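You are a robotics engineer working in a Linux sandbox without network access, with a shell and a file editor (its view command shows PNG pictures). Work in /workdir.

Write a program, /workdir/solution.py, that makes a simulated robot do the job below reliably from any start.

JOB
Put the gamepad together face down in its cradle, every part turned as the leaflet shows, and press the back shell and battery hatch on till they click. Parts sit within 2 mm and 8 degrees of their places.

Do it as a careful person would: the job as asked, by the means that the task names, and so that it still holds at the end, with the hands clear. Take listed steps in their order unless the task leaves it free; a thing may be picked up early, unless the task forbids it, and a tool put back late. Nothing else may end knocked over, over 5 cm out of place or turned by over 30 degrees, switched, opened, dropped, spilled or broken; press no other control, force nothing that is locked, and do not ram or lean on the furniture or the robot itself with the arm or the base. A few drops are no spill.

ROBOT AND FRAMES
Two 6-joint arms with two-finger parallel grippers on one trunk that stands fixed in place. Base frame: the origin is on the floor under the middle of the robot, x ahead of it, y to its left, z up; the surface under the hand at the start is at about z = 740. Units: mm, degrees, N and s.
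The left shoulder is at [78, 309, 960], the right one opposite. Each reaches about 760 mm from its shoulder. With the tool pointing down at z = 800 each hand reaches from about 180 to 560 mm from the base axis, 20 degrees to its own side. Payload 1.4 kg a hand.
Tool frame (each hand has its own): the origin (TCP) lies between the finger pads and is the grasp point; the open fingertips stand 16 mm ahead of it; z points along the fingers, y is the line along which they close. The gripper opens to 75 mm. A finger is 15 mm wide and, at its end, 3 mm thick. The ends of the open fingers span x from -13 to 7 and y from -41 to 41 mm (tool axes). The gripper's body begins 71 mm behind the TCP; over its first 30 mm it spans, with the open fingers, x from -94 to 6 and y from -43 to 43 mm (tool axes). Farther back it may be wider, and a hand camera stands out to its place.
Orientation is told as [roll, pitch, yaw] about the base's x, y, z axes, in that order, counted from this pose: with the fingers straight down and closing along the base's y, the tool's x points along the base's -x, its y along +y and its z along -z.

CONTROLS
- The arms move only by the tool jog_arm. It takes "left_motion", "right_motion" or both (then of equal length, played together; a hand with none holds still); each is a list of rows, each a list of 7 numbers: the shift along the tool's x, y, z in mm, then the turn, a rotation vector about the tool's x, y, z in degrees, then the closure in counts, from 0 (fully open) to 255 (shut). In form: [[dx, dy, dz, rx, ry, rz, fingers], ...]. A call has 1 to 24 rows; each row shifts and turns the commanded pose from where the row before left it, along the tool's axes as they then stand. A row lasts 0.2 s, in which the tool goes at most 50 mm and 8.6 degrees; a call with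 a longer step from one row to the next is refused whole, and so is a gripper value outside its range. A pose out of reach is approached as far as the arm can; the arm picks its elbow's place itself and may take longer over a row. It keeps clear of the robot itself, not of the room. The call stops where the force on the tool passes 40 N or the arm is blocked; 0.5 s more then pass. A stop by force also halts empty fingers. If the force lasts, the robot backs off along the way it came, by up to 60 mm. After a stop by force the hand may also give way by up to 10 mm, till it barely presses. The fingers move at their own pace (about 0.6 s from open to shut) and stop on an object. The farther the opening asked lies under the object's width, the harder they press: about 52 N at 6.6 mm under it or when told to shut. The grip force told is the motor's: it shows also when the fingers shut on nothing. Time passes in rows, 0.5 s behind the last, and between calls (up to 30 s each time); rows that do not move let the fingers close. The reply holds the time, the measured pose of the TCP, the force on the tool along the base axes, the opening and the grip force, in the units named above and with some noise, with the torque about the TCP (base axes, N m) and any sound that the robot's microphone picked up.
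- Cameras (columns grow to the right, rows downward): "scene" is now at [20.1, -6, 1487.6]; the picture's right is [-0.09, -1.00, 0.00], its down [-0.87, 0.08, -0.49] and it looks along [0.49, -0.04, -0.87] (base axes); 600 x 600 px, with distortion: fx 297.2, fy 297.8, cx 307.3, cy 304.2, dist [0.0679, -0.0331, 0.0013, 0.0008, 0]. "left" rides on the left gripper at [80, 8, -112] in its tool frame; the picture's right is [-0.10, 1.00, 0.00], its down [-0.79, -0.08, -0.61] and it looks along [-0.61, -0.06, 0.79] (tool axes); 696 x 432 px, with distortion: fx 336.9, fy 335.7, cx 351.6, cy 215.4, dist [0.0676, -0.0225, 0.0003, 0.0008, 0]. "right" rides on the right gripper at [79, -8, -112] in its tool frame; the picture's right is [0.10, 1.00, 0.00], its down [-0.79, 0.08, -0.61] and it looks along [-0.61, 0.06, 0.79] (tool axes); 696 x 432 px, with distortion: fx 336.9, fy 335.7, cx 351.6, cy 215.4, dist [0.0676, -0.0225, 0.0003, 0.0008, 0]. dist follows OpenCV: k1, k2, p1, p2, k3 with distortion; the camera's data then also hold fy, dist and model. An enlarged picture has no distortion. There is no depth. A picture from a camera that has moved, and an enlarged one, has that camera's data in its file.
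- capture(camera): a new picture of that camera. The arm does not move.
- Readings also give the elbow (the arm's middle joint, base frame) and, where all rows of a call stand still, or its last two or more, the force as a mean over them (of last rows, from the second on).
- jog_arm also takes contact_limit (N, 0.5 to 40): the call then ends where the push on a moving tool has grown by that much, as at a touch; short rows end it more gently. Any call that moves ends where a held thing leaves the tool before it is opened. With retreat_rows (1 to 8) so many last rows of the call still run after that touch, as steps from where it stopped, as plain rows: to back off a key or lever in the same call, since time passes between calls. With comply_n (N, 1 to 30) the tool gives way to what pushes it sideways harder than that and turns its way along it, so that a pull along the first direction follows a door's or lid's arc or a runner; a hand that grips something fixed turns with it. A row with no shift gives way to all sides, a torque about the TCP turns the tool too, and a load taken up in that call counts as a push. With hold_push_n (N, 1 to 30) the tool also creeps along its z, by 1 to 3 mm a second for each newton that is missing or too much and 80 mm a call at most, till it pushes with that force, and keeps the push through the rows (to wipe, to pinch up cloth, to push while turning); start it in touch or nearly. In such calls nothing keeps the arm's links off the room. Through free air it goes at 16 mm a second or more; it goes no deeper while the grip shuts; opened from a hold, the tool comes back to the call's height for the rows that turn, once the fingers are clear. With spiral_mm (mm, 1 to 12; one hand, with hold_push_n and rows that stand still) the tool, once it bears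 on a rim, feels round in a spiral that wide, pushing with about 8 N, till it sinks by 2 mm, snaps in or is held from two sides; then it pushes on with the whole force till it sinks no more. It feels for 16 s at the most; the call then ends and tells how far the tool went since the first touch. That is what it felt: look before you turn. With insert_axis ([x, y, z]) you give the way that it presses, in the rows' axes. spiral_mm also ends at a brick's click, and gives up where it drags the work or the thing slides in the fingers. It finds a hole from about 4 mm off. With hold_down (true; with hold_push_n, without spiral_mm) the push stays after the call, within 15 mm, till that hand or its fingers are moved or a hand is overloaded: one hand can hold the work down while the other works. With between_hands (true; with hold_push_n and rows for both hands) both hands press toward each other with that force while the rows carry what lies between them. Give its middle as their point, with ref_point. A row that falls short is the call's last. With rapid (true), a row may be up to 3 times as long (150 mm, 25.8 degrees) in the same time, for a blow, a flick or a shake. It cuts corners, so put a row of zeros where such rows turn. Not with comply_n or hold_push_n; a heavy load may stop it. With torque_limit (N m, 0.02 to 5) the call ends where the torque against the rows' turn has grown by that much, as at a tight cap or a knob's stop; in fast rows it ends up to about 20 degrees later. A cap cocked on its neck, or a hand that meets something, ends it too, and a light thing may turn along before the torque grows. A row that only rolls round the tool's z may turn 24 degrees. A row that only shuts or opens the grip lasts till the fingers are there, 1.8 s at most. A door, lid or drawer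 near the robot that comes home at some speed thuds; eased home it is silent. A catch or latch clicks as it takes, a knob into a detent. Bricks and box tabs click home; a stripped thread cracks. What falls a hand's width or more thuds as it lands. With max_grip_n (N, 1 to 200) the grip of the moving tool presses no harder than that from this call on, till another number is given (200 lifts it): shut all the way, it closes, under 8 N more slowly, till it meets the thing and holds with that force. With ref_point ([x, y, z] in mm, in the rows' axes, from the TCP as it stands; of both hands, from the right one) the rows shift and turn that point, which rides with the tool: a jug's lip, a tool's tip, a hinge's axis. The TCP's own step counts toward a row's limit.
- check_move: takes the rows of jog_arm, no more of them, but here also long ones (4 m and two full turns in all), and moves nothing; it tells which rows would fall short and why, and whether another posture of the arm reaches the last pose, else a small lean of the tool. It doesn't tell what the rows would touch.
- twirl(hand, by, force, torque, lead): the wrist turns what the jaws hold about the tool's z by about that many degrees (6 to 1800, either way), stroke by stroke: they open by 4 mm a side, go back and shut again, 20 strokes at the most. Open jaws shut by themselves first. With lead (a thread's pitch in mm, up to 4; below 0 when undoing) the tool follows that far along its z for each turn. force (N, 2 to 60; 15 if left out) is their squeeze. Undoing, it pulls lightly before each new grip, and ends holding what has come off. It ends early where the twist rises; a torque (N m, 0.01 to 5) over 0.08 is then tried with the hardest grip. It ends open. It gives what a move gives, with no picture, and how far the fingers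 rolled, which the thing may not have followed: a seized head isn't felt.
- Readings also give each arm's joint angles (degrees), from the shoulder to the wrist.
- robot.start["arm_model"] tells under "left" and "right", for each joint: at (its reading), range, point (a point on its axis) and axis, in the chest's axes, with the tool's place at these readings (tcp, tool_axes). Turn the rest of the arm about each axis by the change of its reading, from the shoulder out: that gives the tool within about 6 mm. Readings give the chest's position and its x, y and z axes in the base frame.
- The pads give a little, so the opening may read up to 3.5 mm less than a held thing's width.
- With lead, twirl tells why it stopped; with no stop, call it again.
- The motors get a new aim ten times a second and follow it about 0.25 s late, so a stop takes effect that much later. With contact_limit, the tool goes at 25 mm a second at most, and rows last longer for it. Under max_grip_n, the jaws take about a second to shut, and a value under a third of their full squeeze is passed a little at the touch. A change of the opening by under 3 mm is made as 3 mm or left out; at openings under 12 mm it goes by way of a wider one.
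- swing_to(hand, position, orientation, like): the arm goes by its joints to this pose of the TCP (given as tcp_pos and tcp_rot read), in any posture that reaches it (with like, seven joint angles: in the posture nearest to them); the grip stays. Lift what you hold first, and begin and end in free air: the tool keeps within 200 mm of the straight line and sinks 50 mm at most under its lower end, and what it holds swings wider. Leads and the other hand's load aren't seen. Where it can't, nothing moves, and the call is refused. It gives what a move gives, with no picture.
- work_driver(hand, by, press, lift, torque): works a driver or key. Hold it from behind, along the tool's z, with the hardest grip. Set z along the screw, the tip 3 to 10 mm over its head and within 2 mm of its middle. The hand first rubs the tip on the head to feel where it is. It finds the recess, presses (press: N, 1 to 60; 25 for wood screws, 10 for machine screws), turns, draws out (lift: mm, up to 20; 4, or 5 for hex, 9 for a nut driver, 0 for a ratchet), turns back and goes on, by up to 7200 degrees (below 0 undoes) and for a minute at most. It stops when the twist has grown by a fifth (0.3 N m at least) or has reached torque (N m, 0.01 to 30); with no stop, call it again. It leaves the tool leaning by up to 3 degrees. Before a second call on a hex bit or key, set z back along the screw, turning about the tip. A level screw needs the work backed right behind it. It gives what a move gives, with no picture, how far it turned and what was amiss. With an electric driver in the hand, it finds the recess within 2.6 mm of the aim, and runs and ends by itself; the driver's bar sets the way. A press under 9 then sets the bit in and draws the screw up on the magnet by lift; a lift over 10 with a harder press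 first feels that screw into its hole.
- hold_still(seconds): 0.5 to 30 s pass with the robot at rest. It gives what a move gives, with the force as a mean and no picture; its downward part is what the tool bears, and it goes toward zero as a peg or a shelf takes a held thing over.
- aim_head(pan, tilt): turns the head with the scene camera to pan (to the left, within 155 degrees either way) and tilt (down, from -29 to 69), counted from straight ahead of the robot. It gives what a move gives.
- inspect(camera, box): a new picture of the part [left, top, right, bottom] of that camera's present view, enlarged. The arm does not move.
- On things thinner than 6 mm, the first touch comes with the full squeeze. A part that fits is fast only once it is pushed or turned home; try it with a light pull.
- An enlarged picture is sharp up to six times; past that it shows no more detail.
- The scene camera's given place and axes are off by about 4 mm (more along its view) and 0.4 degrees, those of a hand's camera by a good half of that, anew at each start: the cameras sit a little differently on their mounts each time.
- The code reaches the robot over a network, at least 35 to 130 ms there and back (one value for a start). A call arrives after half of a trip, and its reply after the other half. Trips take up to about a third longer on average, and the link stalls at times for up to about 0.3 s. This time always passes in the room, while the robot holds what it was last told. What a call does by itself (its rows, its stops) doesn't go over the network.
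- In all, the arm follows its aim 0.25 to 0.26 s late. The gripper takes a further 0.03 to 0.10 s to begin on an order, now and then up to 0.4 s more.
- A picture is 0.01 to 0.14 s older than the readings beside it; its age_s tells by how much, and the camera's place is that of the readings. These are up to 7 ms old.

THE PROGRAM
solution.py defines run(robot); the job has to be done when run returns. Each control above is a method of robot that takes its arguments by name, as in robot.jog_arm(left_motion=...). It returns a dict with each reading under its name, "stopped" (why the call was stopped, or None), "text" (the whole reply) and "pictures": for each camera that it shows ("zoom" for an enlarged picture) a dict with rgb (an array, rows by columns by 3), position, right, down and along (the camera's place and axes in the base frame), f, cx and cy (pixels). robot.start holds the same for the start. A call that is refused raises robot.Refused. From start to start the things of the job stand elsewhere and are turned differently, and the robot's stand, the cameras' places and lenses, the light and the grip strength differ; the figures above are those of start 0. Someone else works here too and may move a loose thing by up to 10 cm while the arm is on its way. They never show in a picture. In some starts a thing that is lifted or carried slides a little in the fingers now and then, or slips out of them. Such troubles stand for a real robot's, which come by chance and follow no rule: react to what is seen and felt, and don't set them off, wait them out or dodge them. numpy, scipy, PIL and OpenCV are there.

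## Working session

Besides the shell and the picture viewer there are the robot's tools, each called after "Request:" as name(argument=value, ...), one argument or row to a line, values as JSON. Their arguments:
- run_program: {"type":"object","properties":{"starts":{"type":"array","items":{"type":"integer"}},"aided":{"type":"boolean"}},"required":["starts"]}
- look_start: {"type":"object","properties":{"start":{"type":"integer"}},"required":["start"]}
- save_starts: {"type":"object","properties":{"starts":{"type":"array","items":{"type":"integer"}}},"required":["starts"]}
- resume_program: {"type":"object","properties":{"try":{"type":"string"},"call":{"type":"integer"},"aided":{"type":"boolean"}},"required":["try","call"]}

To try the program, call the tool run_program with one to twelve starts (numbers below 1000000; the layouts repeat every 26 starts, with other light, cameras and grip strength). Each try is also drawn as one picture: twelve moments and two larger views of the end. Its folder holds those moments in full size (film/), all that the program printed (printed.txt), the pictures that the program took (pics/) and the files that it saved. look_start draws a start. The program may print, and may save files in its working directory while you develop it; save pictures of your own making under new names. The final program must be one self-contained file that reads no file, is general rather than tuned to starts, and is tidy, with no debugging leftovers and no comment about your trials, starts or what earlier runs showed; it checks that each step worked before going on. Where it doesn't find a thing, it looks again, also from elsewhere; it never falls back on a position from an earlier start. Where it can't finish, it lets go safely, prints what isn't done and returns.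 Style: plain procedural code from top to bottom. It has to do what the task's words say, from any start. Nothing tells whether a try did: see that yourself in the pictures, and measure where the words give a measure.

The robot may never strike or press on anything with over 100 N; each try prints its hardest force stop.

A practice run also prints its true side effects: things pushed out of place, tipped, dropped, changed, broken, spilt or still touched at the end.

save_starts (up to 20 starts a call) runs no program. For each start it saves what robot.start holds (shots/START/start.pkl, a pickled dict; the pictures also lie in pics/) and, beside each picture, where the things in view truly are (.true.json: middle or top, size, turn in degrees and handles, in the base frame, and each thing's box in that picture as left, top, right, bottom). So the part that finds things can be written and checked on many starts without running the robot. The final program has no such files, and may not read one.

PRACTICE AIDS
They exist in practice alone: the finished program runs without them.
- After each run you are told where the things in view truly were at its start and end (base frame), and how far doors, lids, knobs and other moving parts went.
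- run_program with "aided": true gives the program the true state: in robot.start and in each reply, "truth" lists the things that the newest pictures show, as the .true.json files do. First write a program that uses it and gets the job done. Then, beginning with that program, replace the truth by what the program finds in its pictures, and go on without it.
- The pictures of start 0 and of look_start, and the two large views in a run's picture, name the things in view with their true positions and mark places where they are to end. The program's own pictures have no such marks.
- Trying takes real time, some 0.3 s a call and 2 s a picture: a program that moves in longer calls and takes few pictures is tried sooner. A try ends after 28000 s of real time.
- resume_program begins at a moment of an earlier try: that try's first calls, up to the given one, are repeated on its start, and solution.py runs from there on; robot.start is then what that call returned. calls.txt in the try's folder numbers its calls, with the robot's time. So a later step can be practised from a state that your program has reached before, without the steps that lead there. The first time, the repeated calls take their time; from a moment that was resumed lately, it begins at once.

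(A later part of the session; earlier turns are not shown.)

Request:
run_program(
  starts=[51,76,33,34,35,36,37,38,41,42,43,44],
)

```text
start 51: the program ran to its end; ended at 1620 s after 971 calls; force stops 0; side effects: none; picture: runs/042_start51/film.png
truly, at the start (base frame, mm): pad button middle [364.0, 283.0, 757.0], turned 112.0 degrees; pad button middle [684.0, 387.0, 747.0], turned -97.0 degrees; home button middle [546.0, 82.0, 757.0], turned 172.0 degrees; pad button middle [617.0, 361.0, 757.0], turned 60.0 degrees; menu button middle [392.0, 331.0, 757.0], turned -21.0 degrees; large contact pad middle [550.0, 345.0, 759.0], turned -82.0 degrees; shoulder button middle [564.0, 219.0, 756.0], turned -93.0 degrees; rumble motor middle [420.0, -201.0, 758.0], turned -86.0 degrees; menu button middle [612.0, 394.0, 757.0], turned 160.0 degrees; large contact pad middle [550.0, 275.0, 759.0], turned -102.0 degrees; shoulder button middle [539.0, 153.0, 756.0], turned 169.0 degrees; rumble motor middle [379.0, -21.0, 758.0], turned -177.0 degrees; direction pad middle [493.0, 355.0, 757.0], turned -75.0 degrees; small contact pad middle [615.0, 315.0, 759.0], turned -98.0 degrees; gamepad circuit board middle [600.0, 85.0, 760.0], turned -86.0 degrees; penlight cell middle [450.0, -30.0, 758.0], turned -90.0 degrees
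truly, at the end (base frame, mm): pad button middle [473.0, 178.0, 759.0], turned 64.0 degrees; pad button middle [473.0, 153.0, 759.0], turned -122.0 degrees; home button middle [482.0, 119.0, 759.0], turned -131.0 degrees; pad button middle [487.0, 165.0, 759.0], turned 167.0 degrees; menu button middle [467.0, 131.0, 759.0], turned -92.0 degrees; large contact pad middle [471.0, 74.0, 768.0], turned -2.0 degrees; menu button middle [466.0, 109.0, 759.0], turned 90.0 degrees; shoulder button middle [504.0, 160.0, 765.0], turned -90.0 degrees; gamepad circuit board middle [469.0, 119.0, 774.0], turned -91.0 degrees; penlight cell middle [480.0, 119.0, 788.0], turned -92.0 degrees; gamepad back shell middle [453.0, 120.0, 779.0], turned -91.0 degrees; battery hatch middle [471.0, 119.0, 790.0], turned -91.0 degrees; yellow small plug middle [606.0, 501.0, 749.0], turned 90.0 degrees
real 1768 cpu 154

start 76: the program ran to its end; ended at 1754 s after 996 calls; force stops 0; side effects: none; picture: runs/042_start76/film.png
truly, at the start (base frame, mm): pad button middle [406.0, 74.0, 757.0], turned -26.0 degrees; pad button middle [382.0, -46.0, 746.0], turned -118.0 degrees; pad button middle [597.0, 1.0, 757.0], turned 13.0 degrees; home button middle [557.0, 77.0, 757.0], turned -11.0 degrees; pad button middle [487.0, 74.0, 757.0], turned 78.0 degrees; menu button middle [425.0, 236.0, 757.0], turned -85.0 degrees; large contact pad middle [600.0, 195.0, 759.0], turned -82.0 degrees; shoulder button middle [527.0, 187.0, 756.0], turned 10.0 degrees; rumble motor middle [533.0, -350.0, 758.0], turned 151.0 degrees; menu button middle [638.0, 243.0, 757.0], turned -15.0 degrees; large contact pad middle [600.0, 125.0, 759.0], turned -102.0 degrees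; shoulder button middle [657.0, 44.0, 756.0], turned 55.0 degrees; rumble motor middle [519.0, -291.0, 758.0], turned 33.0 degrees; direction pad middle [491.0, 261.0, 757.0], turned -27.0 degrees; small contact pad middle [665.0, 165.0, 759.0], turned -98.0 degrees; gamepad circuit board middle [650.0, -65.0, 760.0], turned -86.0 degrees
truly, at the end (base frame, mm): pad button middle [523.0, 29.0, 759.0], turned -49.0 degrees; pad button middle [510.0, 16.0, 759.0], turned 76.0 degrees; home button middle [531.0, -30.0, 759.0], turned -25.0 degrees; pad button middle [536.0, 17.0, 759.0], turned -153.0 degrees; menu button middle [517.0, -18.0, 759.0], turned -90.0 degrees; menu button middle [517.0, -41.0, 759.0], turned -90.0 degrees; gamepad circuit board middle [519.0, -30.0, 774.0], turned -90.0 degrees; gamepad back shell middle [503.0, -30.0, 779.0], turned -90.0 degrees; battery hatch middle [521.0, -30.0, 790.0], turned -90.0 degrees
real 1983 cpu 191

start 33: the program ran to its end; ended at 1144 s after 621 calls; force stops 0; side effects: none; picture: runs/042_start33/film.png
truly, at the start (base frame, mm): pad button middle [298.0, 218.0, 746.0], turned 73.0 degrees; pad button middle [416.0, 261.0, 757.0], turned -6.0 degrees; home button middle [561.0, 266.0, 757.0], turned -144.0 degrees; pad button middle [540.0, -48.0, 757.0], turned 139.0 degrees; large contact pad middle [550.0, 195.0, 759.0], turned -82.0 degrees; shoulder button middle [614.0, 220.0, 756.0], turned 116.0 degrees; rumble motor middle [464.0, -354.0, 758.0], turned -160.0 degrees; menu button middle [448.0, 176.0, 757.0], turned 164.0 degrees; large contact pad middle [550.0, 125.0, 759.0], turned -102.0 degrees; shoulder button middle [567.0, 74.0, 756.0],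 turned -76.0 degrees; rumble motor middle [513.0, -356.0, 758.0], turned -142.0 degrees; direction pad middle [488.0, 239.0, 757.0], turned -153.0 degrees; small contact pad middle [615.0, 165.0, 759.0], turned -98.0 degrees; gamepad circuit board middle [600.0, -65.0, 760.0], turned -86.0 degrees; penlight cell middle [450.0, -180.0, 758.0], turned -90.0 degrees; penlight cell middle [638.0, -186.0, 757.0], turned 43.0 degrees
truly, at the end (base frame, mm): pad button middle [387.0, 254.0, 757.0], turned -90.0 degrees; pad button middle [416.0, 261.0, 757.0], turned -6.0 degrees; pad button middle [644.0, 111.0, 757.0], turned -27.0 degrees; home button middle [572.0, 270.0, 757.0], turned -82.0 degrees; pad button middle [485.0, 16.0, 759.0], turned 166.0 degrees; menu button middle [706.0, 215.0, 747.0], turned 20.0 degrees; large contact pad middle [550.0, 195.0, 759.0], turned -82.0 degrees; shoulder button middle [614.0, 220.0, 756.0], turned 116.0 degrees; rumble motor middle [464.0, -354.0, 758.0], turned -160.0 degrees; menu button middle [448.0, 176.0, 757.0], turned 164.0 degrees; large contact pad middle [550.0, 125.0, 759.0], turned -102.0 degrees; shoulder button middle [567.0, 74.0, 756.0], turned -76.0 degrees; rumble motor middle [513.0, -356.0, 758.0], turned -142.0 degrees; direction pad middle [488.0, 239.0, 757.0], turned -153.0 degrees; small contact pad middle [615.0, 165.0, 759.0], turned -98.0 degrees; gamepad circuit board middle [600.0, -65.0, 760.0], turned -86.0 degrees
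Stopped: the green button could not be fitted. Not fitted: green button, red button, purple button, menu button, menu button, white button, direction pad, shoulder button, shoulder button, large pad, large pad, small pad, motor, motor, circuit board, back shell, cell, cell, hatch.
real 1235 cpu 199

start 34: the program ran to its end; ended at 1731 s after 970 calls; force stops 0; side effects: none; picture: runs/042_start34/film.png
truly, at the start (base frame, mm): pad button middle [248.0, 182.0, 747.0], turned -6.0 degrees; pad button middle [588.0, 246.0, 747.0], turned 140.0 degrees; pad button middle [412.0, 415.0, 757.0], turned 150.0 degrees; home button middle [463.0, 193.0, 757.0], turned 148.0 degrees; pad button middle [425.0, 193.0, 757.0], turned 114.0 degrees; menu button middle [298.0, 397.0, 757.0], turned 157.0 degrees; large contact pad middle [450.0, 345.0, 759.0], turned -82.0 degrees; shoulder button middle [400.0, 232.0, 756.0], turned -133.0 degrees; rumble motor middle [564.0, -9.0, 754.0], turned -117.0 degrees; menu button middle [538.0, 394.0, 757.0], turned 83.0 degrees; large contact pad middle [450.0, 275.0, 759.0], turned -102.0 degrees; shoulder button middle [433.0, 59.0, 756.0], turned 114.0 degrees; rumble motor middle [379.0, -153.0, 758.0], turned -148.0 degrees; direction pad middle [379.0, 339.0, 757.0], turned 151.0 degrees; small contact pad middle [515.0, 315.0, 759.0], turned -98.0 degrees; gamepad circuit board middle [500.0, 85.0, 760.0], turned -86.0 degrees
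truly, at the end (base frame, mm): pad button middle [372.0, 153.0, 759.0], turned 41.0 degrees; pad button middle [359.0, 166.0, 759.0], turned -75.0 degrees; home button middle [382.0, 121.0, 759.0], turned -52.0 degrees; pad button middle [385.0, 167.0, 759.0], turned 0.0 degrees; large contact pad middle [374.0, 74.0, 768.0], turned -89.0 degrees; shoulder button middle [402.0, 162.0, 765.0], turned -90.0 degrees; menu button middle [367.0, 109.0, 759.0], turned 92.0 degrees; large contact pad middle [372.0, 166.0, 768.0], turned -177.0 degrees; shoulder button middle [404.0, 80.0, 765.0], turned -90.0 degrees; direction pad middle [373.0, 75.0, 759.0], turned -179.0 degrees; small contact pad middle [374.0, 120.0, 768.0], turned -87.0 degrees; gamepad circuit board middle [369.0, 120.0, 774.0], turned -88.0 degrees; penlight cell middle [361.0, 120.0, 788.0], turned 91.0 degrees; penlight cell middle [379.0, 121.0, 788.0], turned -89.0 degrees; gamepad back shell middle [353.0, 120.0, 779.0], turned -89.0 degrees; battery hatch middle [371.0, 120.0, 790.0], turned 91.0 degrees
real 1856 cpu 202

start 35: the program ran to its end; ended at 2140 s after 1277 calls; force stops 0; side effects: none; picture: runs/042_start35/film.png
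truly, at the start (base frame, mm): pad button middle [424.0, 325.0, 757.0], turned -29.0 degrees; pad button middle [363.0, 270.0, 757.0], turned 114.0 degrees; pad button middle [460.0, 403.0, 757.0], turned 75.0 degrees; pad button middle [542.0, 96.0, 757.0], turned -178.0 degrees; menu button middle [651.0, 355.0, 757.0], turned -4.0 degrees; large contact pad middle [550.0, 345.0, 759.0], turned -82.0 degrees; shoulder button middle [538.0, 20.0, 756.0], turned -108.0 degrees; rumble motor middle [674.0, -56.0, 752.0], turned -74.0 degrees; large contact pad middle [550.0, 277.0, 759.0], turned -102.0 degrees; shoulder button middle [560.0, -82.0, 756.0], turned -76.0 degrees; rumble motor middle [400.0, -204.0, 758.0], turned 62.0 degrees; direction pad middle [628.0, 401.0, 757.0], turned 7.0 degrees; small contact pad middle [615.0, 315.0, 759.0], turned -98.0 degrees; gamepad circuit board middle [600.0, 85.0, 760.0], turned -86.0 degrees; penlight cell middle [544.0, 180.0, 757.0], turned -171.0 degrees; penlight cell middle [476.0, -9.0, 757.0], turned 43.0 degrees
truly, at the end (base frame, mm): pad button middle [473.0, 153.0, 759.0], turned 164.0 degrees; pad button middle [460.0, 166.0, 759.0], turned 106.0 degrees; pad button middle [485.0, 165.0, 759.0], turned -14.0 degrees; menu button middle [467.0, 108.0, 759.0], turned 90.0 degrees; large contact pad middle [473.0, 74.0, 768.0], turned 180.0 degrees; shoulder button middle [503.0, 161.0, 765.0], turned -91.0 degrees; rumble motor middle [426.0, 183.0, 767.0], turned -90.0 degrees; shoulder button middle [503.0, 79.0, 765.0], turned -90.0 degrees; direction pad middle [473.0, 74.0, 759.0], turned 0.0 degrees; small contact pad middle [474.0, 119.0, 768.0], turned -90.0 degrees; gamepad circuit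 board middle [469.0, 119.0, 774.0], turned -90.0 degrees; penlight cell middle [462.0, 120.0, 788.0], turned 90.0 degrees; gamepad back shell middle [453.0, 120.0, 779.0], turned -90.0 degrees; battery hatch middle [471.0, 120.0, 790.0], turned -90.0 degrees; yellow small plug middle [606.0, 501.0, 749.0], turned 90.0 degrees; gamepad front shell middle [453.0, 120.0, 767.0], turned -90.0 degrees
real 2465 cpu 285

start 36: the program ran to its end; ended at 2444 s after 1285 calls; force stops 0; side effects: none; picture: runs/042_start36/film.png
truly, at the start (base frame, mm): pad button middle [398.0, 141.0, 747.0], turned 70.0 degrees; pad button middle [673.0, 292.0, 757.0], turned 177.0 degrees; menu button middle [450.0, 260.0, 759.0], turned -90.0 degrees; large contact pad middle [600.0, 245.0, 759.0], turned -82.0 degrees; shoulder button middle [561.0, 291.0, 756.0], turned 172.0 degrees; rumble motor middle [422.0, -224.0, 758.0], turned -41.0 degrees; menu button middle [576.0, 42.0, 757.0], turned 20.0 degrees; large contact pad middle [600.0, 175.0, 759.0], turned -102.0 degrees; shoulder button middle [518.0, 136.0, 756.0], turned 178.0 degrees; rumble motor middle [561.0, -198.0, 758.0], turned 18.0 degrees; direction pad middle [608.0, 85.0, 757.0], turned -113.0 degrees; small contact pad middle [665.0, 215.0, 759.0], turned -98.0 degrees; gamepad circuit board middle [650.0, -15.0, 760.0], turned -86.0 degrees; penlight cell middle [500.0, -130.0, 758.0], turned -90.0 degrees; penlight cell middle [542.0, -130.0, 758.0], turned 90.0 degrees; gamepad back shell middle [670.0, -214.0, 760.0], turned 101.0 degrees
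truly, at the end (base frame, mm): pad button middle [523.0, 78.0, 759.0], turned 43.0 degrees; pad button middle [536.0, 65.0, 759.0], turned -167.0 degrees; menu button middle [517.0, 8.0, 759.0], turned 90.0 degrees; menu button middle [517.0, 30.0, 759.0], turned 90.0 degrees; shoulder button middle [553.0, -22.0, 765.0], turned -90.0 degrees; direction pad middle [523.0, -27.0, 759.0], turned -90.0 degrees; gamepad circuit board middle [520.0, 19.0, 774.0], turned -90.0 degrees; penlight cell middle [529.0, 19.0, 788.0], turned -90.0 degrees; gamepad back shell middle [503.0, 19.0, 779.0], turned -90.0 degrees; battery hatch middle [521.0, 19.0, 790.0], turned -90.0 degrees
real 2922 cpu 402

start 37: the program ran to its end; ended at 1565 s after 902 calls; force stops 0; side effects: none; picture: runs/042_start37/film.png
truly, at the start (base frame, mm): pad button middle [342.0, -18.0, 747.0], turned 156.0 degrees; pad button middle [387.0, 235.0, 757.0], turned 134.0 degrees; pad button middle [435.0, 150.0, 758.0], turned -90.0 degrees; home button middle [503.0, 256.0, 757.0], turned 18.0 degrees; pad button middle [518.0, 75.0, 757.0], turned -155.0 degrees; menu button middle [343.0, 237.0, 747.0], turned -35.0 degrees; large contact pad middle [550.0, 195.0, 759.0], turned -82.0 degrees; shoulder button middle [574.0, 255.0, 756.0], turned -92.0 degrees; rumble motor middle [397.0, -257.0, 758.0], turned 149.0 degrees; menu button middle [634.0, 221.0, 757.0], turned 29.0 degrees; large contact pad middle [550.0, 125.0, 759.0], turned -102.0 degrees; shoulder button middle [594.0, 50.0, 756.0], turned -18.0 degrees; rumble motor middle [480.0, -253.0, 758.0], turned 60.0 degrees; direction pad middle [441.0, 263.0, 757.0], turned -2.0 degrees;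 small contact pad middle [615.0, 165.0, 759.0], turned -98.0 degrees; gamepad circuit board middle [600.0, -65.0, 760.0], turned -86.0 degrees
truly, at the end (base frame, mm): pad button middle [472.0, 3.0, 759.0], turned -127.0 degrees; pad button middle [460.0, 16.0, 759.0], turned -40.0 degrees; pad button middle [485.0, 16.0, 759.0], turned -174.0 degrees; menu button middle [467.0, -19.0, 759.0], turned -91.0 degrees; shoulder button middle [503.0, -71.0, 765.0], turned -90.0 degrees; gamepad circuit board middle [468.0, -30.0, 774.0], turned -90.0 degrees; gamepad back shell middle [453.0, -30.0, 779.0], turned -90.0 degrees; battery hatch middle [471.0, -30.0, 790.0], turned 90.0 degrees; purple small plug middle [603.0, 427.0, 749.0], turned 90.0 degrees; green small plug middle [602.0, 503.0, 749.0], turned 90.0 degrees; red flat plug middle [612.0, 465.0, 749.0], turned 90.0 degrees; yellow small plug middle [606.0, 351.0, 749.0], turned 90.0 degrees; blue flat plug middle [614.0, 389.0, 749.0], turned 90.0 degrees
real 1785 cpu 163

start 38: the program ran to its end; ended at 1381 s after 831 calls; force stops 0; side effects: none; picture: runs/042_start38/film.png
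truly, at the start (base frame, mm): pad button middle [322.0, 111.0, 757.0], turned -159.0 degrees; pad button middle [336.0, 292.0, 757.0], turned -156.0 degrees; pad button middle [590.0, 323.0, 757.0], turned 118.0 degrees; home button middle [500.0, 362.0, 757.0], turned -59.0 degrees; pad button middle [441.0, 287.0, 757.0], turned -123.0 degrees; menu button middle [644.0, 127.0, 747.0], turned -108.0 degrees; large contact pad middle [500.0, 295.0, 759.0], turned -82.0 degrees; shoulder button middle [553.0, 328.0, 756.0], turned -36.0 degrees; rumble motor middle [323.0, -85.0, 758.0], turned -19.0 degrees; menu button middle [575.0, 364.0, 757.0], turned 169.0 degrees; large contact pad middle [500.0, 225.0, 759.0], turned -102.0 degrees; shoulder button middle [515.0, 166.0, 756.0], turned 140.0 degrees; rumble motor middle [398.0, -261.0, 758.0], turned 160.0 degrees; direction pad middle [588.0, 186.0, 757.0], turned -68.0 degrees; small contact pad middle [565.0, 265.0, 759.0], turned -98.0 degrees; gamepad circuit board middle [550.0, 35.0, 760.0], turned -86.0 degrees
truly, at the end (base frame, mm): pad button middle [422.0, 129.0, 759.0], turned -145.0 degrees; pad button middle [422.0, 104.0, 759.0], turned -111.0 degrees; home button middle [432.0, 70.0, 759.0], turned -129.0 degrees; pad button middle [435.0, 116.0, 759.0], turned 131.0 degrees; menu button middle [417.0, 82.0, 759.0], turned -90.0 degrees; large contact pad middle [423.0, 25.0, 768.0], turned 0.0 degrees; shoulder button middle [454.0, 30.0, 765.0], turned -89.0 degrees; rumble motor middle [376.0, 134.0, 767.0], turned -90.0 degrees; menu button middle [417.0, 60.0, 759.0], turned 90.0 degrees; large contact pad middle [423.0, 116.0, 768.0], turned -180.0 degrees; shoulder button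 middle [454.0, 112.0, 765.0], turned -89.0 degrees; rumble motor middle [377.0, 7.0, 767.0], turned -90.0 degrees; direction pad middle [423.0, 25.0, 759.0], turned -90.0 degrees; gamepad circuit board middle [419.0, 70.0, 774.0], turned -90.0 degrees; penlight cell middle [411.0, 71.0, 788.0], turned 90.0 degrees; penlight cell middle [430.0, 70.0, 788.0], turned -90.0 degrees
real 1509 cpu 137

start 41: the program ran to its end; ended at 1649 s after 970 calls; force stops 0; side effects: none; picture: runs/042_start41/film.png
truly, at the start (base frame, mm): pad button middle [367.0, 99.0, 757.0], turned -60.0 degrees; pad button middle [428.0, 415.0, 757.0], turned 80.0 degrees; home button middle [576.0, 413.0, 757.0], turned 78.0 degrees; pad button middle [455.0, 413.0, 757.0], turned -175.0 degrees; menu button middle [399.0, 401.0, 757.0], turned 55.0 degrees; large contact pad middle [550.0, 345.0, 759.0], turned -82.0 degrees; shoulder button middle [493.0, 339.0, 756.0], turned 1.0 degrees; rumble motor middle [523.0, -117.0, 758.0], turned 103.0 degrees; menu button middle [506.0, 293.0, 757.0], turned -69.0 degrees; large contact pad middle [550.0, 275.0, 759.0], turned -102.0 degrees; shoulder button middle [541.0, 64.0, 756.0], turned 28.0 degrees; rumble motor middle [411.0, -160.0, 758.0], turned 104.0 degrees; direction pad middle [498.0, 411.0, 757.0], turned 151.0 degrees; small contact pad middle [615.0, 315.0, 759.0], turned -98.0 degrees; gamepad circuit board middle [600.0, 85.0, 760.0], turned -86.0 degrees; penlight cell middle [546.0, 217.0, 757.0], turned 151.0 degrees
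truly, at the end (base frame, mm): pad button middle [473.0, 179.0, 759.0], turned -13.0 degrees; pad button middle [460.0, 166.0, 759.0], turned 141.0 degrees; home button middle [481.0, 120.0, 759.0], turned -2.0 degrees; pad button middle [486.0, 165.0, 759.0], turned 12.0 degrees; menu button middle [467.0, 108.0, 759.0], turned -90.0 degrees; large contact pad middle [473.0, 74.0, 768.0], turned 0.0 degrees; shoulder button middle [503.0, 161.0, 765.0], turned -89.0 degrees; direction pad middle [473.0, 74.0, 759.0], turned 90.0 degrees; gamepad circuit board middle [469.0, 120.0, 774.0], turned -90.0 degrees; gamepad back shell middle [453.0, 120.0, 779.0], turned -90.0 degrees; battery hatch middle [471.0, 120.0, 790.0], turned 90.0 degrees; yellow small plug middle [606.0, 501.0, 749.0], turned 90.0 degrees
real 1838 cpu 192

start 42: the program ran to its end; ended at 1695 s after 984 calls; force stops 0; side effects: none; picture: runs/042_start42/film.png
truly, at the start (base frame, mm): pad button middle [323.0, 171.0, 747.0], turned 5.0 degrees; pad button middle [360.0, 280.0, 757.0], turned -48.0 degrees; home button middle [546.0, 97.0, 757.0], turned -24.0 degrees; pad button middle [539.0, 365.0, 757.0], turned 19.0 degrees; menu button middle [405.0, 176.0, 757.0], turned -148.0 degrees; large contact pad middle [550.0, 295.0, 759.0], turned -82.0 degrees; shoulder button middle [438.0, 285.0, 756.0], turned 174.0 degrees; rumble motor middle [376.0, 34.0, 758.0], turned -168.0 degrees; menu button middle [446.0, 175.0, 757.0], turned -150.0 degrees; large contact pad middle [550.0, 225.0, 759.0], turned -102.0 degrees; shoulder button middle [581.0, 164.0, 756.0], turned -67.0 degrees; rumble motor middle [379.0, -43.0, 758.0], turned -163.0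 degrees; direction pad middle [496.0, 282.0, 757.0], turned 8.0 degrees; small contact pad middle [615.0, 265.0, 759.0], turned -98.0 degrees; gamepad circuit board middle [600.0, 35.0, 760.0], turned -86.0 degrees; penlight cell middle [450.0, -80.0, 758.0], turned -90.0 degrees
truly, at the end (base frame, mm): pad button middle [473.0, 129.0, 759.0], turned 123.0 degrees; pad button middle [472.0, 104.0, 759.0], turned 4.0 degrees; home button middle [482.0, 70.0, 759.0], turned -18.0 degrees; menu button middle [467.0, 59.0, 759.0], turned -90.0 degrees; shoulder button middle [503.0, 29.0, 765.0], turned -93.0 degrees; menu button middle [467.0, 81.0, 759.0], turned -91.0 degrees; gamepad circuit board middle [469.0, 70.0, 774.0], turned -90.0 degrees; gamepad back shell middle [453.0, 71.0, 779.0], turned -90.0 degrees; battery hatch middle [471.0, 70.0, 790.0], turned -90.0 degrees; yellow small plug middle [606.0, 451.0, 749.0], turned 90.0 degrees; purple small plug middle [603.0, 527.0, 749.0], turned 90.0 degrees; blue flat plug middle [613.0, 489.0, 749.0], turned 90.0 degrees
real 1872 cpu 211

start 43: the program ran to its end; ended at 1386 s after 829 calls; force stops 0; side effects: none; picture: runs/042_start43/film.png
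truly, at the start (base frame, mm): pad button middle [261.0, 48.0, 757.0], turned -136.0 degrees; pad button middle [296.0, 347.0, 757.0], turned -59.0 degrees; pad button middle [436.0, 90.0, 757.0], turned -163.0 degrees; home button middle [354.0, 279.0, 757.0], turned -81.0 degrees; pad button middle [534.0, 176.0, 757.0], turned 167.0 degrees; menu button middle [279.0, 121.0, 757.0], turned -141.0 degrees; large contact pad middle [450.0, 295.0, 759.0], turned -82.0 degrees; shoulder button middle [536.0, 360.0, 756.0], turned 75.0 degrees; rumble motor middle [328.0, -256.0, 758.0], turned 31.0 degrees; menu button middle [450.0, 366.0, 757.0], turned 166.0 degrees; large contact pad middle [450.0, 225.0, 759.0], turned -102.0 degrees; shoulder button middle [492.0, 133.0, 756.0], turned 122.0 degrees; rumble motor middle [581.0, 26.0, 748.0], turned -81.0 degrees; direction pad middle [347.0, 339.0, 757.0], turned 129.0 degrees; small contact pad middle [515.0, 265.0, 759.0], turned -98.0 degrees; gamepad circuit board middle [500.0, 35.0, 760.0], turned -86.0 degrees
truly, at the end (base frame, mm): pad button middle [373.0, 128.0, 759.0], turned -86.0 degrees; pad button middle [373.0, 103.0, 759.0], turned -37.0 degrees; pad button middle [360.0, 116.0, 759.0], turned -82.0 degrees; home button middle [382.0, 70.0, 759.0], turned -138.0 degrees; pad button middle [386.0, 116.0, 759.0], turned -44.0 degrees; menu button middle [367.0, 81.0, 759.0], turned 88.0 degrees; large contact pad middle [372.0, 23.0, 768.0], turned -1.0 degrees; shoulder button middle [402.0, 28.0, 765.0], turned -90.0 degrees; menu button middle [366.0, 59.0, 759.0], turned 90.0 degrees; large contact pad middle [373.0, 115.0, 768.0], turned 179.0 degrees; shoulder button middle [404.0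, 110.0, 765.0], turned -90.0 degrees; rumble motor middle [327.0, 133.0, 767.0], turned -91.0 degrees; direction pad middle [372.0, 24.0, 759.0], turned -1.0 degrees; gamepad circuit board middle [368.0, 70.0, 774.0], turned -91.0 degrees; penlight cell middle [362.0, 70.0, 788.0], turned 89.0 degrees; penlight cell middle [379.0, 70.0, 788.0], turned -91.0 degrees
real 1479 cpu 139

start 44: the program ran to its end; ended at 1675 s after 991 calls; force stops 0; side effects: none; picture: runs/042_start44/film.png
truly, at the start (base frame, mm): pad button middle [363.0, 95.0, 757.0], turned 16.0 degrees; pad button middle [677.0, 173.0, 747.0], turned -157.0 degrees; pad button middle [496.0, 140.0, 758.0], turned -26.0 degrees; home button middle [605.0, 79.0, 757.0], turned 66.0 degrees; pad button middle [441.0, 177.0, 757.0], turned 5.0 degrees; menu button middle [690.0, 131.0, 747.0], turned 93.0 degrees; large contact pad middle [550.0, 195.0, 759.0], turned -82.0 degrees; shoulder button middle [545.0, -75.0, 756.0], turned 4.0 degrees; rumble motor middle [383.0, -338.0, 758.0], turned 142.0 degrees; menu button middle [583.0, 47.0, 757.0], turned -162.0 degrees; large contact pad middle [550.0, 125.0, 759.0], turned -102.0 degrees; shoulder button middle [624.0, 248.0, 756.0], turned -146.0 degrees; rumble motor middle [471.0, -288.0, 758.0], turned -58.0 degrees; direction pad middle [438.0, 237.0, 758.0], turned -151.0 degrees; small contact pad middle [615.0, 165.0, 759.0], turned -98.0 degrees; gamepad circuit board middle [600.0, -65.0, 760.0], turned -86.0 degrees
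truly, at the end (base frame, mm): pad button middle [474.0, 29.0, 759.0], turned -5.0 degrees; pad button middle [461.0, 17.0, 759.0], turned -25.0 degrees; home button middle [481.0, -30.0, 759.0], turned 91.0 degrees; pad button middle [486.0, 15.0, 759.0], turned 150.0 degrees; large contact pad middle [472.0, -76.0, 768.0], turned -1.0 degrees; shoulder button middle [504.0, 11.0, 765.0], turned -90.0 degrees; menu button middle [467.0, -18.0, 759.0], turned -91.0 degrees; large contact pad middle [474.0, 17.0, 768.0], turned -91.0 degrees; direction pad middle [472.0, -76.0, 759.0], turned 179.0 degrees; gamepad circuit board middle [469.0, -30.0, 774.0], turned -91.0 degrees; gamepad back shell middle [453.0, -30.0, 779.0], turned -91.0 degrees; battery hatch middle [471.0, -30.0, 790.0], turned 89.0 degrees; purple small plug middle [603.0, 427.0, 749.0], turned 90.0 degrees; green small plug middle [602.0, 503.0, 749.0], turned 90.0 degrees; red flat plug middle [612.0, 465.0, 749.0], turned 90.0 degrees
real 1856 cpu 179
```

```bash
cd /workdir; cat dev/ev.py | head -30; python3 dev/ev.py 042 170 | head -150
```

```text
import sys,glob,re
for f in sorted(glob.glob(f'/workdir/runs/{sys.argv[1]}*/notes.txt')):
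    out=[]
    for l in open(f):
        w=l.split()
        if len(w)<2 or not l.startswith('c'): continue
        if w[1]=='STEP': out.append(f"\n{w[0]} {' '.join(w[2:])[:8]}:")
        elif w[1]=='plan': last=w[4][0] if w[3] in('button','pad','board','shell') else w[3][0]
        elif w[1]=='closed': out.append('pick'+last.upper())
        elif w[1] in('BLOCKED','SLID','NOT','put','press','UNSEATED'): out.append(w[1]+(w[0] if w[1]!='BLOCKED' else ''))
        elif w[1] in('TROUBLE','FAILED','STOPPED'): out.append(f"[{w[0]} {w[1][0]} {' '.join(w[2:])[:48]}]")
        elif w[1]=='candidate' and out and out[-1]!='survey': out.append('survey')
    txt=' '.join(out).split('\n')
    print(f.split('/')[-2], ' '.join(t.split(':')[0].split(' ',1)[1][:3] for t in txt[1:] if re.fullmatch(r'[^:]*: pick[LR] ?',t)))
    for t in txt[1:]:
        if not re.fullmatch(r'[^:]*: pick[LR] ?',t): print('  ',re.sub(r'(BLOCKED ?)+',lambda m:'B%d '%m[0].count('BLOCKED'),t)[:int(sys.argv[2]) if len(sys.argv)>2 else 420])
042_start33 yel
   c95 green bu: pickL [c108 S stopped in row 4 (left hand): the held thing lef] [c108 T the arm was stopped] [c119 S None ["right hand out of reach, approached as fa] [c119
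042_start34 yel pur men whi sho lar lar sma mot cir cel cel
   c90 green bu: [c109 T the fingers met something on their way to the gr] pickL 
   c138 red butt: pickL NOTc153 putc153 pickR NOTc179 putc179 pickL 
   c254 menu but: pickL SLIDc275 NOTc275 putc275 SLIDc278 pickL NOTc301 putc301 pickL NOTc321 putc321 pickL 
   c426 directio: pickL B1 
   c492 shoulder: pickL SLIDc516 B1 NOTc550 [c552 T no grasp reaches the shoulder button] pickL 
   c687 motor: pickR NOTc703 putc703 pickL 
   c810 back she: pickR pressc844 
   c921 hatch: pickL pressc959
042_start35 yel red pur whi lar cir cel cel
   c98 green bu: pickL B1 
   c204 menu but: pickL NOTc226 putc226 pickR NOTc248 putc248 pickL 
   c293 menu but: pickL B6 NOTc393 putc393 pickL 
   c465 directio: pickL B2 
   c530 shoulder: survey pickR NOTc560 putc560 pickL 
   c600 shoulder: pickR NOTc616 putc616 pickL 
   c701 large pa: pickL B6 NOTc790 putc790 pickL 
   c832 small pa: pickL NOTc848 putc848 pickL 
   c888 motor: pickR NOTc904 putc904 pickL NOTc924 putc924 pickL 
   c963 motor: pickR NOTc977 putc977 pickL 
   c1060 back she: pickR NOTc1077 putc1077 pickL pressc1129 
   c1202 hatch: pickR NOTc1216 putc1216 pickL pressc1265
042_start36 gre red pur whi dir lar mot
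   c58 yellow b: pickL NOTc77 putc77 pickL 
   c217 menu but: pickL SLIDc231 
   c244 menu but: pickL NOTc258 putc258 pickL 
   c357 shoulder: survey pickL 
   c403 shoulder: survey [c465 T no grasp reaches the shoulder button] survey [c526 T the shoulder button is not where it was] survey pickL NOTc600 putc600 pickR 
   c664 large pa: pickL B1 
   c743 small pa: pickL NOTc757 putc757 pickL 
   c798 motor: pickR NOTc813 putc813 pickL 
   c897 circuit : pickR NOTc912 putc912 pickR 
   c956 back she: pickR NOTc969 putc969 pickR pressc1008 NOTc1021 pickL pressc1048 
   c1060 cell: pickR NOTc1082 putc1082 pickL B1 
   c1124 cell: pickR NOTc1139 putc1139 pickL 
   c1181 hatch: pickR B4 pressc1272
042_start37 yel gre red pur men men whi dir sho lar lar mot cir cel
   c351 shoulder: pickL NOTc367 putc367 pickR 
   c503 small pa: pickL NOTc518 putc518 pickR 
   c561 motor: pickR NOTc575 putc575 pickL NOTc598 putc598 pickR 
   c696 back she: pickR B1 pressc740 
   c779 cell: pickR NOTc792 putc792 pickR 
   c835 hatch: pickR NOTc851 putc851 pickR pressc891
042_start38 yel gre red pur men whi dir sho lar lar sma mot mot cir
   c189 menu but: pickL NOTc203 putc203 pickL 
   c358 shoulder: pickL B1 
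   c623 back she: pickR pressc655 
   c669 cell: pickR NOTc687 putc687 pickL 
   c725 cell: pickR NOTc739 putc739 pickL 
   c786 hatch: pickL pressc820
042_start41 pur men men whi dir sho sho lar lar mot cir cel
   c60 yellow b: survey pickL NOTc90 putc90 pickR NOTc113 putc113 pickL 
   c159 green bu: pickL B1 
   c203 red butt: pickL SLIDc217 NOTc217 putc217 pickL 
   c546 small pa: pickL NOTc561 putc561 pickL 
   c598 motor: pickR NOTc613 putc613 pickL 
   c727 back she: pickR NOTc742 putc742 pickL NOTc763 putc763 pickL pressc799 
   c839 cell: pickR NOTc855 putc855 pickL 
   c897 hatch: pickR NOTc911 putc911 pickL pressc958
042_start42 yel pur men whi dir sho sho lar lar mot mot cir
   c93 green bu: pickR NOTc113 putc113 pickL NOTc142 putc142 pickL 
   c179 red butt: pickL B1 
   c283 menu but: [c285 T no grasp reaches the menu button] [c290 T no grasp reaches the menu button] [c298 T no grasp reaches the menu button] survey pickL SLIDc337 NOTc337
   c607 small pa: pickL NOTc620 putc620 pickL 
   c751 back she: pickR pressc793 
   c805 cell: pickR NOTc823 putc823 pickL 
   c862 cell: pickR NOTc877 putc877 pickL 
   c923 hatch: pickR B1 pressc969
042_start43 yel gre red pur men men whi sho sho lar lar sma mot
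   c270 directio: pickL B1 
   c488 motor: pickL NOTc502 putc502 pickL 
   c583 circuit : pickL NOTc597 putc597 pickL 
   c634 back she: pickR pressc667 
   c678 cell: pickR NOTc694 putc694 pickL 
   c738 cell: pickR B1 
   c784 hatch: pickR pressc816
042_start44 yel gre pur sho lar mot mot cel
   c122 red butt: pickL NOTc137 putc137 pickR 
   c208 menu but: pickL NOTc226 putc226 pickR 
   c262 menu but: pickL NOTc279 putc279 pickR 
   c317 white bu: pickL B2 
   c382 directio: pickL B1 
   c462 shoulder: pickL NOTc479 putc479 pickR 
   c579 large pa: pickL NOTc593 putc593 pickR 
   c632 small pa: pickL NOTc647 putc647 pickR 
   c758 circuit : pickR B1 
   c805 back she: pickR pressc842 
   c886 cell: pickR NOTc899 putc899 pickR 
   c944 hatch: pickR pressc977
042_start51 yel gre pur men men whi dir sho sho lar lar mot mot cel
   c140 red butt: pickL NOTc155 putc155 pickL 
   c497 small pa: pickL SLIDc513 NOTc513 putc513 pickL 
   c618 circuit : pickL B6 NOTc730 putc730 pickL 
   c774 back she: pickR pressc811 
   c858 cell: pickR NOTc877 putc877 pickL 
   c924 hatch: pickL pressc957
042_start76 yel gre men whi cir cel cel
   c120 red butt: pickR NOTc136 putc136 pickR 
   c175 purple b: pickR SLIDc187 
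   c234 menu but: pickL NOTc249 putc249 pickR B1 
   c331 directio: pickL NOTc345 putc345 pickR 
   c384 shoulder: pickL NOTc401 putc401 pickR 
   c441 shoulder: pickL NOTc456 putc456 pickR 
   c521 large pa: pickL B1 NOTc562 putc562 pickL 
   c603 large pa: pickL NOTc615 putc615 pickR 
   c649 small pa: pickL NOTc663 putc663 pickR 
   c704 motor: pickR NOTc718 putc718 pickL 
   c755 motor: pickR B1 
   c841 back she: pickR pressc876 
   c958 hatch: pickR pressc983
```

View /workdir/runs/042_start33/film.png

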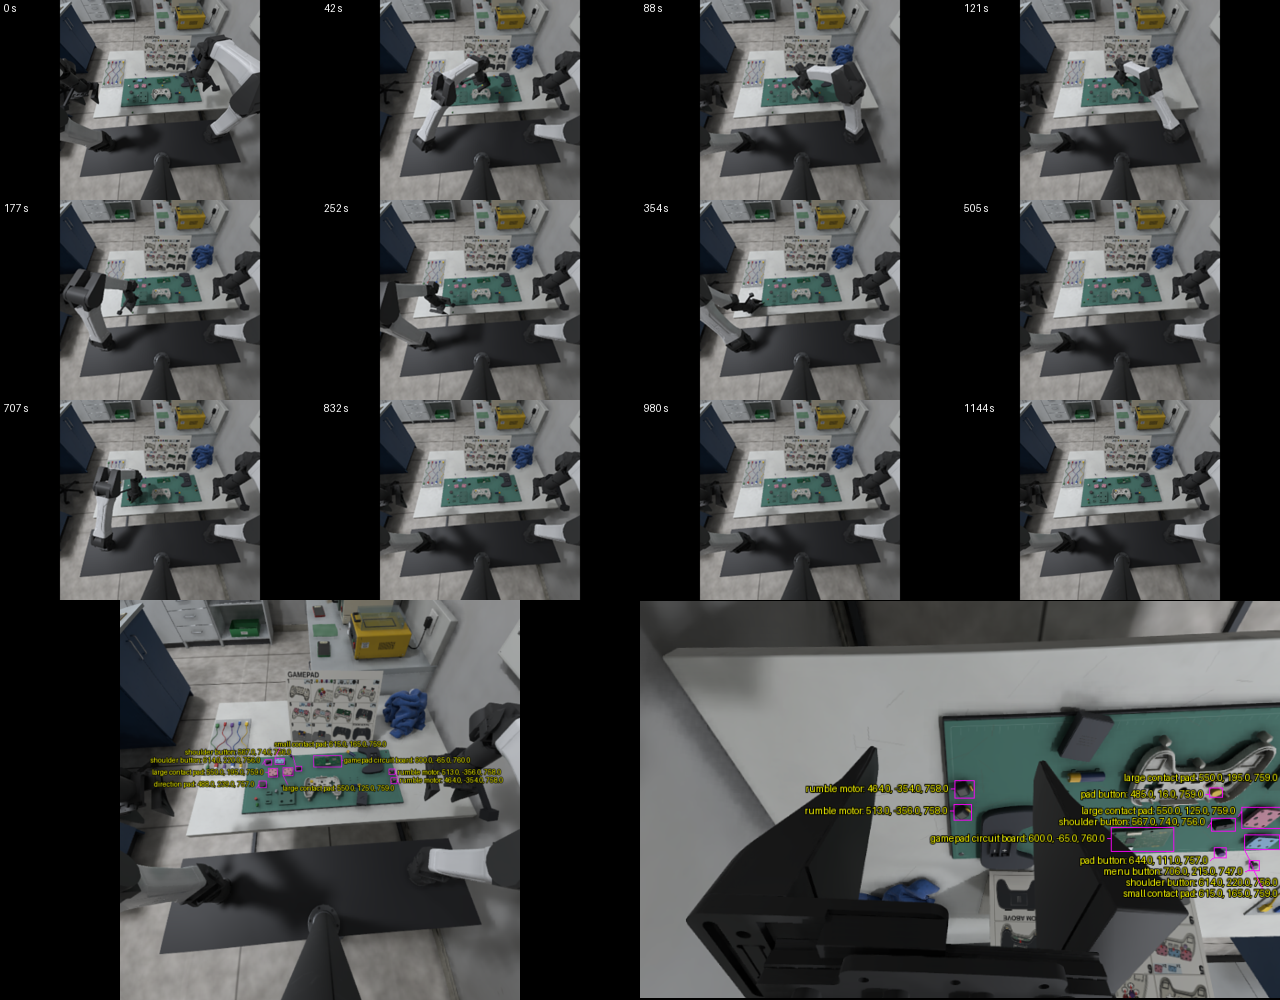

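```bash
cd /workdir; grep -v "candidate\|  step" runs/042_start33/notes.txt | awk '{c=substr($1,2)+0; if (c>=95) print}' | cut -c1-230 | head -110
```

```text
c95 base #41 support=0.79 off=[0.11 0.36 1.47 0.17 0.13 0.03] total=[-0.42 1.02 1.47 0.17 0.13 0.02]
c95 SEAT yellow button #41 score=0.46 off=[-0.43 0.27 0 -0 -0.03 0.09] free=0.46 free_off=[-0.43 0.18 0.06 -0.81 -0.29 1.45]
c95 SEATED
c95 STEP green button
c98   flat scores=[0.66] free=0.63 tilt=[-1.95 0.25 0] dz=[-1.63] chosen=746.58
c98 examine green button #42 score=0.63 off=[4.74 0.17 -0.49 57.25 -82.95 -78.98] T=[308.15 218.59 746.58 47.48 -86.19 -70.98] up=[0.26 0.97 0]
c98 plan green button left False cost=20.09 pick=0.81 lift=0.00 width=13.20 q=[-19.21 33.42 119.29 37.3 90.21 -1.9] lean=[10.02 0]
c101   flat scores=[0.59] free=0.58 tilt=[1.24 -1 0] dz=[-1.9] chosen=746.58
c101 examine green button #43 score=0.58 off=[-0.3 -0.41 0 -0 -0.01 -0.34] T=[307.84 218.18 746.58 47.26 -86.39 -71.23] up=[0.26 0.97 0]
c101 plan green button left False cost=20.24 pick=0.96 lift=0.00 width=13.20 q=[-19.37 33.39 119.34 37.26 90.19 -1.72] lean=[10.01 -0]
c106 before closing #44 off=[-0.02 -0.28 0.75 0.03 -0.02 0.04] gap=25.50
c107 closed 11.90 13.20 force=7.90
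c108 STOPPED stopped in row 4 (left hand): the held thing left the tool; the commanded pose is now the measured one ['stopped in row 4 (left hand): the held thing left the tool; the commanded pose is now the measured one']
c108 TROUBLE the arm was stopped
c116   flat scores=[0.54] free=0.50 tilt=[-1.54 0.04 0] dz=[-0.89] chosen=746.57
c116 examine green button #45 score=0.50 off=[0.24 0.23 -0.01 0.03 0.2 0.02] T=[308.51 217.83 746.57 47.29 -86.34 -71.19] up=[0.26 0.97 0]
c116 plan green button right False cost=22.75 pick=3.32 lift=0.45 width=13.20 q=[71.91 63.7 59.31 37.17 91.08 -86.94] lean=[-0.02 -15]
c119 STOPPED None ["right hand out of reach, approached as far as the arm can: row 14 (row 14: the arm would meet the robot's body; short by 12.0 mm and 0.0 degrees)"]
c119 TROUBLE the arm was stopped
c128   flat scores=[0.66] free=0.61 tilt=[1.03 -1.02 0] dz=[-0.6] chosen=746.57
c128 examine green button #46 score=0.61 off=[-1.23 -1.41 -0 -0 0 0.18] T=[307.28 216.42 746.57 47.41 -86.24 -71.05] up=[0.26 0.97 0]
c128 plan green button left False cost=22.81 pick=3.11 lift=1.24 width=13.20 q=[-9.63 19.21 140.79 11.73 105.67 5.16] lean=[-9.64 -15]
c131   tumbled score=0.40 other=0.41
c131   flat scores=[0.44] free=0.40 tilt=[-1.66 0.94 0] dz=[-1.1] chosen=746.57
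c131 examine green button #47 score=0.40 off=[0.85 2.32 0 -0.01 -0.02 -0.32] T=[308.13 218.74 746.57 47.21 -86.44 -71.28] up=[0.26 0.97 -0]
c131 plan green button left False cost=22.63 pick=2.93 lift=1.24 width=13.20 q=[-9.11 19.35 140.56 12.04 105.79 6.03] lean=[-9.66 -15]
c136 before closing #48 off=[0.12 0.14 0.77 0.03 -0.08 0.12] gap=20.90
c137 closed 10.10 13.20 force=9.70
c140 TROUBLE the fingers did not close on the green button
c145   flat scores=[0.59] free=0.54 tilt=[0.64 1.05 -0] dz=[-0.56] chosen=746.61
c145 examine green button #49 score=0.54 off=[1.28 -2.07 0.03 14.16 -4.97 -3.12] T=[309.42 216.67 746.61 58.13 -84.36 -84.34] up=[-0 1 -0]
c145 plan green button left False cost=22.96 pick=3.63 lift=0.00 width=14.00 q=[-5.09 23.16 136.51 22.81 97.61 -74.12] lean=[8.13 -0.01]
c148   tumbled score=0.48 other=0.48
c148   flat scores=[0.53] free=0.48 tilt=[3.95 -0.1 0] dz=[0.17] chosen=746.59
c148 examine green button #50 score=0.48 off=[1.1 0.26 -0.02 14.02 -5.32 0.07] T=[310.52 216.93 746.59 71.32 -78.92 -94.69] up=[-0.26 0.97 0]
c148 plan green button left False cost=23.00 pick=3.67 lift=0.00 width=14.00 q=[-5 23.32 136.24 22.93 97.61 -74.11] lean=[8.13 0]
c156 before closing #51 off=[0.65 -0.08 0.2 -0.12 -0.38 -0.99] gap=27.10
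c157 closed 13.20 14.00 force=16.10
c159 held #52 score=0.38 off=[-0.41 -0.58 -0.09 -0.08 -0.11 -0.09] free=0.39 slid=[-0.56 -0.62 0.15 -0.1 10.04 -0.15]
c159 NOT DONE
c159 put down cost=19.33 pose=[396.69 296.13 756.6 46.04 -111.15 -119.27] lift=0.29 tilt=0
c161 held #53 score=0.34 off=[-0.55 -0.59 0.1 -0.07 -0.12 -0.15] free=0.19 slid=[-1.74 6.26 -0.55 -2.26 -10.31 -1.21]
c161   sink 12.12
c162   sink -0.03
c167   flat scores=[0.57] free=0.54 tilt=[0.33 -0.37 0] dz=[-1.75] chosen=756.59
c167 examine green button #54 score=0.54 off=[0.53 1.08 -0.27 7.37 -12.65 -0.25] T=[399.01 297.83 756.59 -63.29 110.27 127.12] up=[-0.5 0.87 -0]
c167 plan green button left False cost=14.71 pick=5.65 lift=0.09 width=13.20 q=[19.42 26.88 136.41 4.15 138.25 73.88] lean=[-50.01 0]
c171   tumbled score=0.40 other=0.37
c171   flat scores=[0.43] free=0.40 tilt=[0.17 2.26 -0] dz=[0.35] chosen=756.58
c171 examine green button #55 score=0.40 off=[-1.6 3.18 -0.17 -14.96 26.01 0.4] T=[397.41 301.01 756.42 29.69 -110.33 -110.33] up=[-0 1 -0]
c171 plan green button left False cost=14.22 pick=5.15 lift=0.25 width=13.20 q=[20.1 26.78 136.63 4.33 138.29 74.27] lean=[-50 0]
c177 before closing #56 off=[-0.29 0.07 -0.89 0 0.05 0.2] gap=26.60
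c178 closed 0.00 13.20 force=0.10
c181 TROUBLE the fingers did not close on the green button
c186   flat scores=[0.65] free=0.61 tilt=[-0.02 -0.26 0] dz=[-1.31] chosen=756.57
c186 examine green button #57 score=0.61 off=[0.83 -6.45 0.15 -7.56 12.95 0.51] T=[398.24 294.56 756.57 14.81 -107.92 -100.44] up=[0.26 0.97 0]
c186 plan green button left False cost=15.27 pick=2.73 lift=0.63 width=13.20 q=[26.37 35.4 135.11 6.04 129.16 -95.45] lean=[39.98 -0]
c191   flat scores=[0.69] free=0.63 tilt=[-1.47 1.97 0] dz=[-0.29] chosen=756.60
c191 examine green button #58 score=0.63 off=[-0.29 4.99 0.03 -15.27 25.82 -0.04] T=[397.95 299.55 756.6 -12.67 -100.11 -79.78] up=[0.71 0.71 0]
c191 plan green button left False cost=14.70 pick=2.16 lift=0.60 width=13.20 q=[27.31 35.7 134.31 7.37 129.2 -94.17] lean=[39.98 0]
c198 before closing #59 off=[0.51 0.54 0.54 0.3 -0.23 -0.05] gap=26.80
c199 closed 0.00 13.20 force=43.80
c202 TROUBLE the fingers did not close on the green button
c220   tumbled score=0.20 other=0.20
c220 examine green button #71 score=0.20 off=[4.28 -2.73 -0.27 5.56 11.32 -4.38] T=[454.94 -369.36 756.14 87.49 -0.05 -0.14] up=[-0 1 0.04]
c222   tumbled score=0.13 other=0.13
c222 examine green button #72 score=0.13 off=[-6.31 -4.82 0.58 10.84 13.56 -6.17] T=[444.35 -371.45 756.99 92.62 -0.01 -3.58] up=[-0.04 1 -0.05]
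c233   tumbled score=0.14 other=0.16
c233 examine green button #81 score=0.16 off=[9.28 6.84 -7.74 32.37 76.2 156.09] T=[457.28 -113.17 757.07 47.48 0.46 6.22] up=[0.04 0.74 0.68]
c235   tumbled score=0.13 other=0.11
c235 examine green button #82 score=0.13 off=[11.62 2.62 -8.31 -20.18 98.72 -118.92] T=[459.61 -117.39 756.5 179.24 2.2 7.33] up=[0.08 0.01 -1]
c257   tumbled score=0.21 other=0.32
c257 examine green button #91 score=0.32 off=[-12.06 13.48 2.71 59.11 8.48 28.02] T=[474.12 -356.9 759.25 133.55 48.6 17] up=[-0 0.63 -0.77]
c259   tumbled score=0.31 other=0.18
c259 examine green button #92 score=0.31 off=[0.13 0.18 0.12 27.62 -1.82 -11.59] T=[474.24 -356.72 759.38 161.71 32.11 28.25] up=[0.28 0.28 -0.92]
c259 TROUBLE no grasp reaches the green button
c264   tumbled score=0.21 other=0.19
c264 examine green button #93 score=0.21 off=[1.57 -3.01 -2.21 -132.49 -53.36 -14.67] T=[475.68 -359.91 757.04 -1.04 0.22 3.98] up=[-0 -0.02 1]
c266   tumbled score=0.27 other=0.28
c266 examine green button #94 score=0.27 off=[1.98 -3.79 -2.9 -56.86 15.82 -106.2] T=[476.1 -360.69 756.35 75.71 -58.72 -56.35] up=[0.02 1 -0.01]
c280   tumbled score=0.19 other=0.19
c280 examine green button #106 score=0.19 off=[4.27 -6.73 0.38 -36.96 53.36 91.03] T=[369.09 -239.36 757.7 49.38 -85.42 -44.72] up=[0.5 0.86 -0.09]
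c282   tumbled score=0.14 other=0.14
c282 examine green button #107 score=0.14 off=[3.73 -0.02 -1.29 12.93 23.77 0.9] T=[368.55 -232.65 756.03 13.78 120.58 117.98] up=[-0.02 1 -0.02]
c293   tumbled score=0.17 other=0.16
c293 examine green button #116 score=0.17 off=[3.75 15.58 0.24 18.45 6.34 -78] T=[455.63 -196.16 757.41 69.7 68.14 74.17] up=[0.06 1 0.03]
c295   tumbled score=0.24 other=0.20
c295 examine green button #117 score=0.24 off=[2.35 7.06 0.44 6.69 -122.3 -113.93] T=[454.23 -204.69 757.61 2.7 -3.01 -0.52] up=[0.05 0.05 1]
c317   tumbled score=0.11 other=0.19
c317 examine green button #126 score=0.19 off=[-1.59 6.74 0.47 -35.33 -31.33 97.86] T=[648.04 -364.39 757.12 39.33 37.66 85.73] up=[0.03 0.76 0.65]
c319   tumbled score=0.14 other=0.19
c319 examine green button #127 score=0.19 off=[-1.08 8.94 1.65 -41.49 5.14 10.64] T=[648.56 -362.19 758.3 48.64 -0.4 -1.26] up=[-0 0.75 0.66]
c333   tumbled score=0.19 other=0.23
c333 examine green button #139 score=0.23 off=[4.36 -2.22 1.08 2.16 63.69 -158.93] T=[401.73 293.07 758.14 4.52 -166.53 -67.22] up=[-0.01 0.69 -0.72]
c335   tumbled score=0.32 other=0.42
c335 examine green button #140 score=0.42 off=[4.18 -2.2 2.16 -6.35 59.69 -144.16] T=[401.56 293.09 759.23 27.14 -158.55 -65.21] up=[-0.01 0.7 -0.71]
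c335 plan green button left False cost=21.52 pick=1.68 lift=0.00 width=13.20 q=[-0.08 26.47 123.16 24.15 103.94 70.06] lean=[-15.43 0.85]
c338   tumbled score=0.31 other=0.52
c338 examine green button #141 score=0.52 off=[1.05 -0.25 -2.77 53.24 20.76 5.79] T=[402.61 292.84 756.46 23.12 -100.95 -124.6] up=[-0.02 0.98 0.2]
c338 plan green button left False cost=15.40 pick=2.73 lift=0.00 width=13.20 q=[6.78 24.16 129.19 15.99 116.05 70.19] lean=[-28.29 1.25]
c344 before closing #142 off=[-0.06 0.27 0.52 -0.1 -0.15 0.13] gap=27.10
c345 closed 12.10 13.20 force=15.40
c347 held #143 score=0.46 off=[0.53 -0.47 -0.42 -0.02 -0.68 -0.05] free=0.53 slid=[1.66 -0.79 1.92 0.2 21.03 0.28]
c347 NOT DONE
c347 put down cost=12.70 pose=[386.48 246.17 757.05 10 -0 0.01] lift=0.79 tilt=-10
c350 held #144 score=0.47 off=[0.56 -0.46 -0.5 -0.05 -0.82 -0.08] free=0.49 slid=[0.79 -0.5 -0.86 -0.35 -1.19 -0.47]
c350   sink 11.56
c351   sink -0.14
c356   flat scores=[0.51] free=0.56 tilt=[0.41 -1.46 0] dz=[-1.2] chosen=757.05
c356 examine green button #145 score=0.56 off=[-0.24 -2.1 -0.64 -10.55 0.62 -2.62] T=[391.25 246.77 757.05 -0 0.02 -2.38] up=[-0 -0 1]
```

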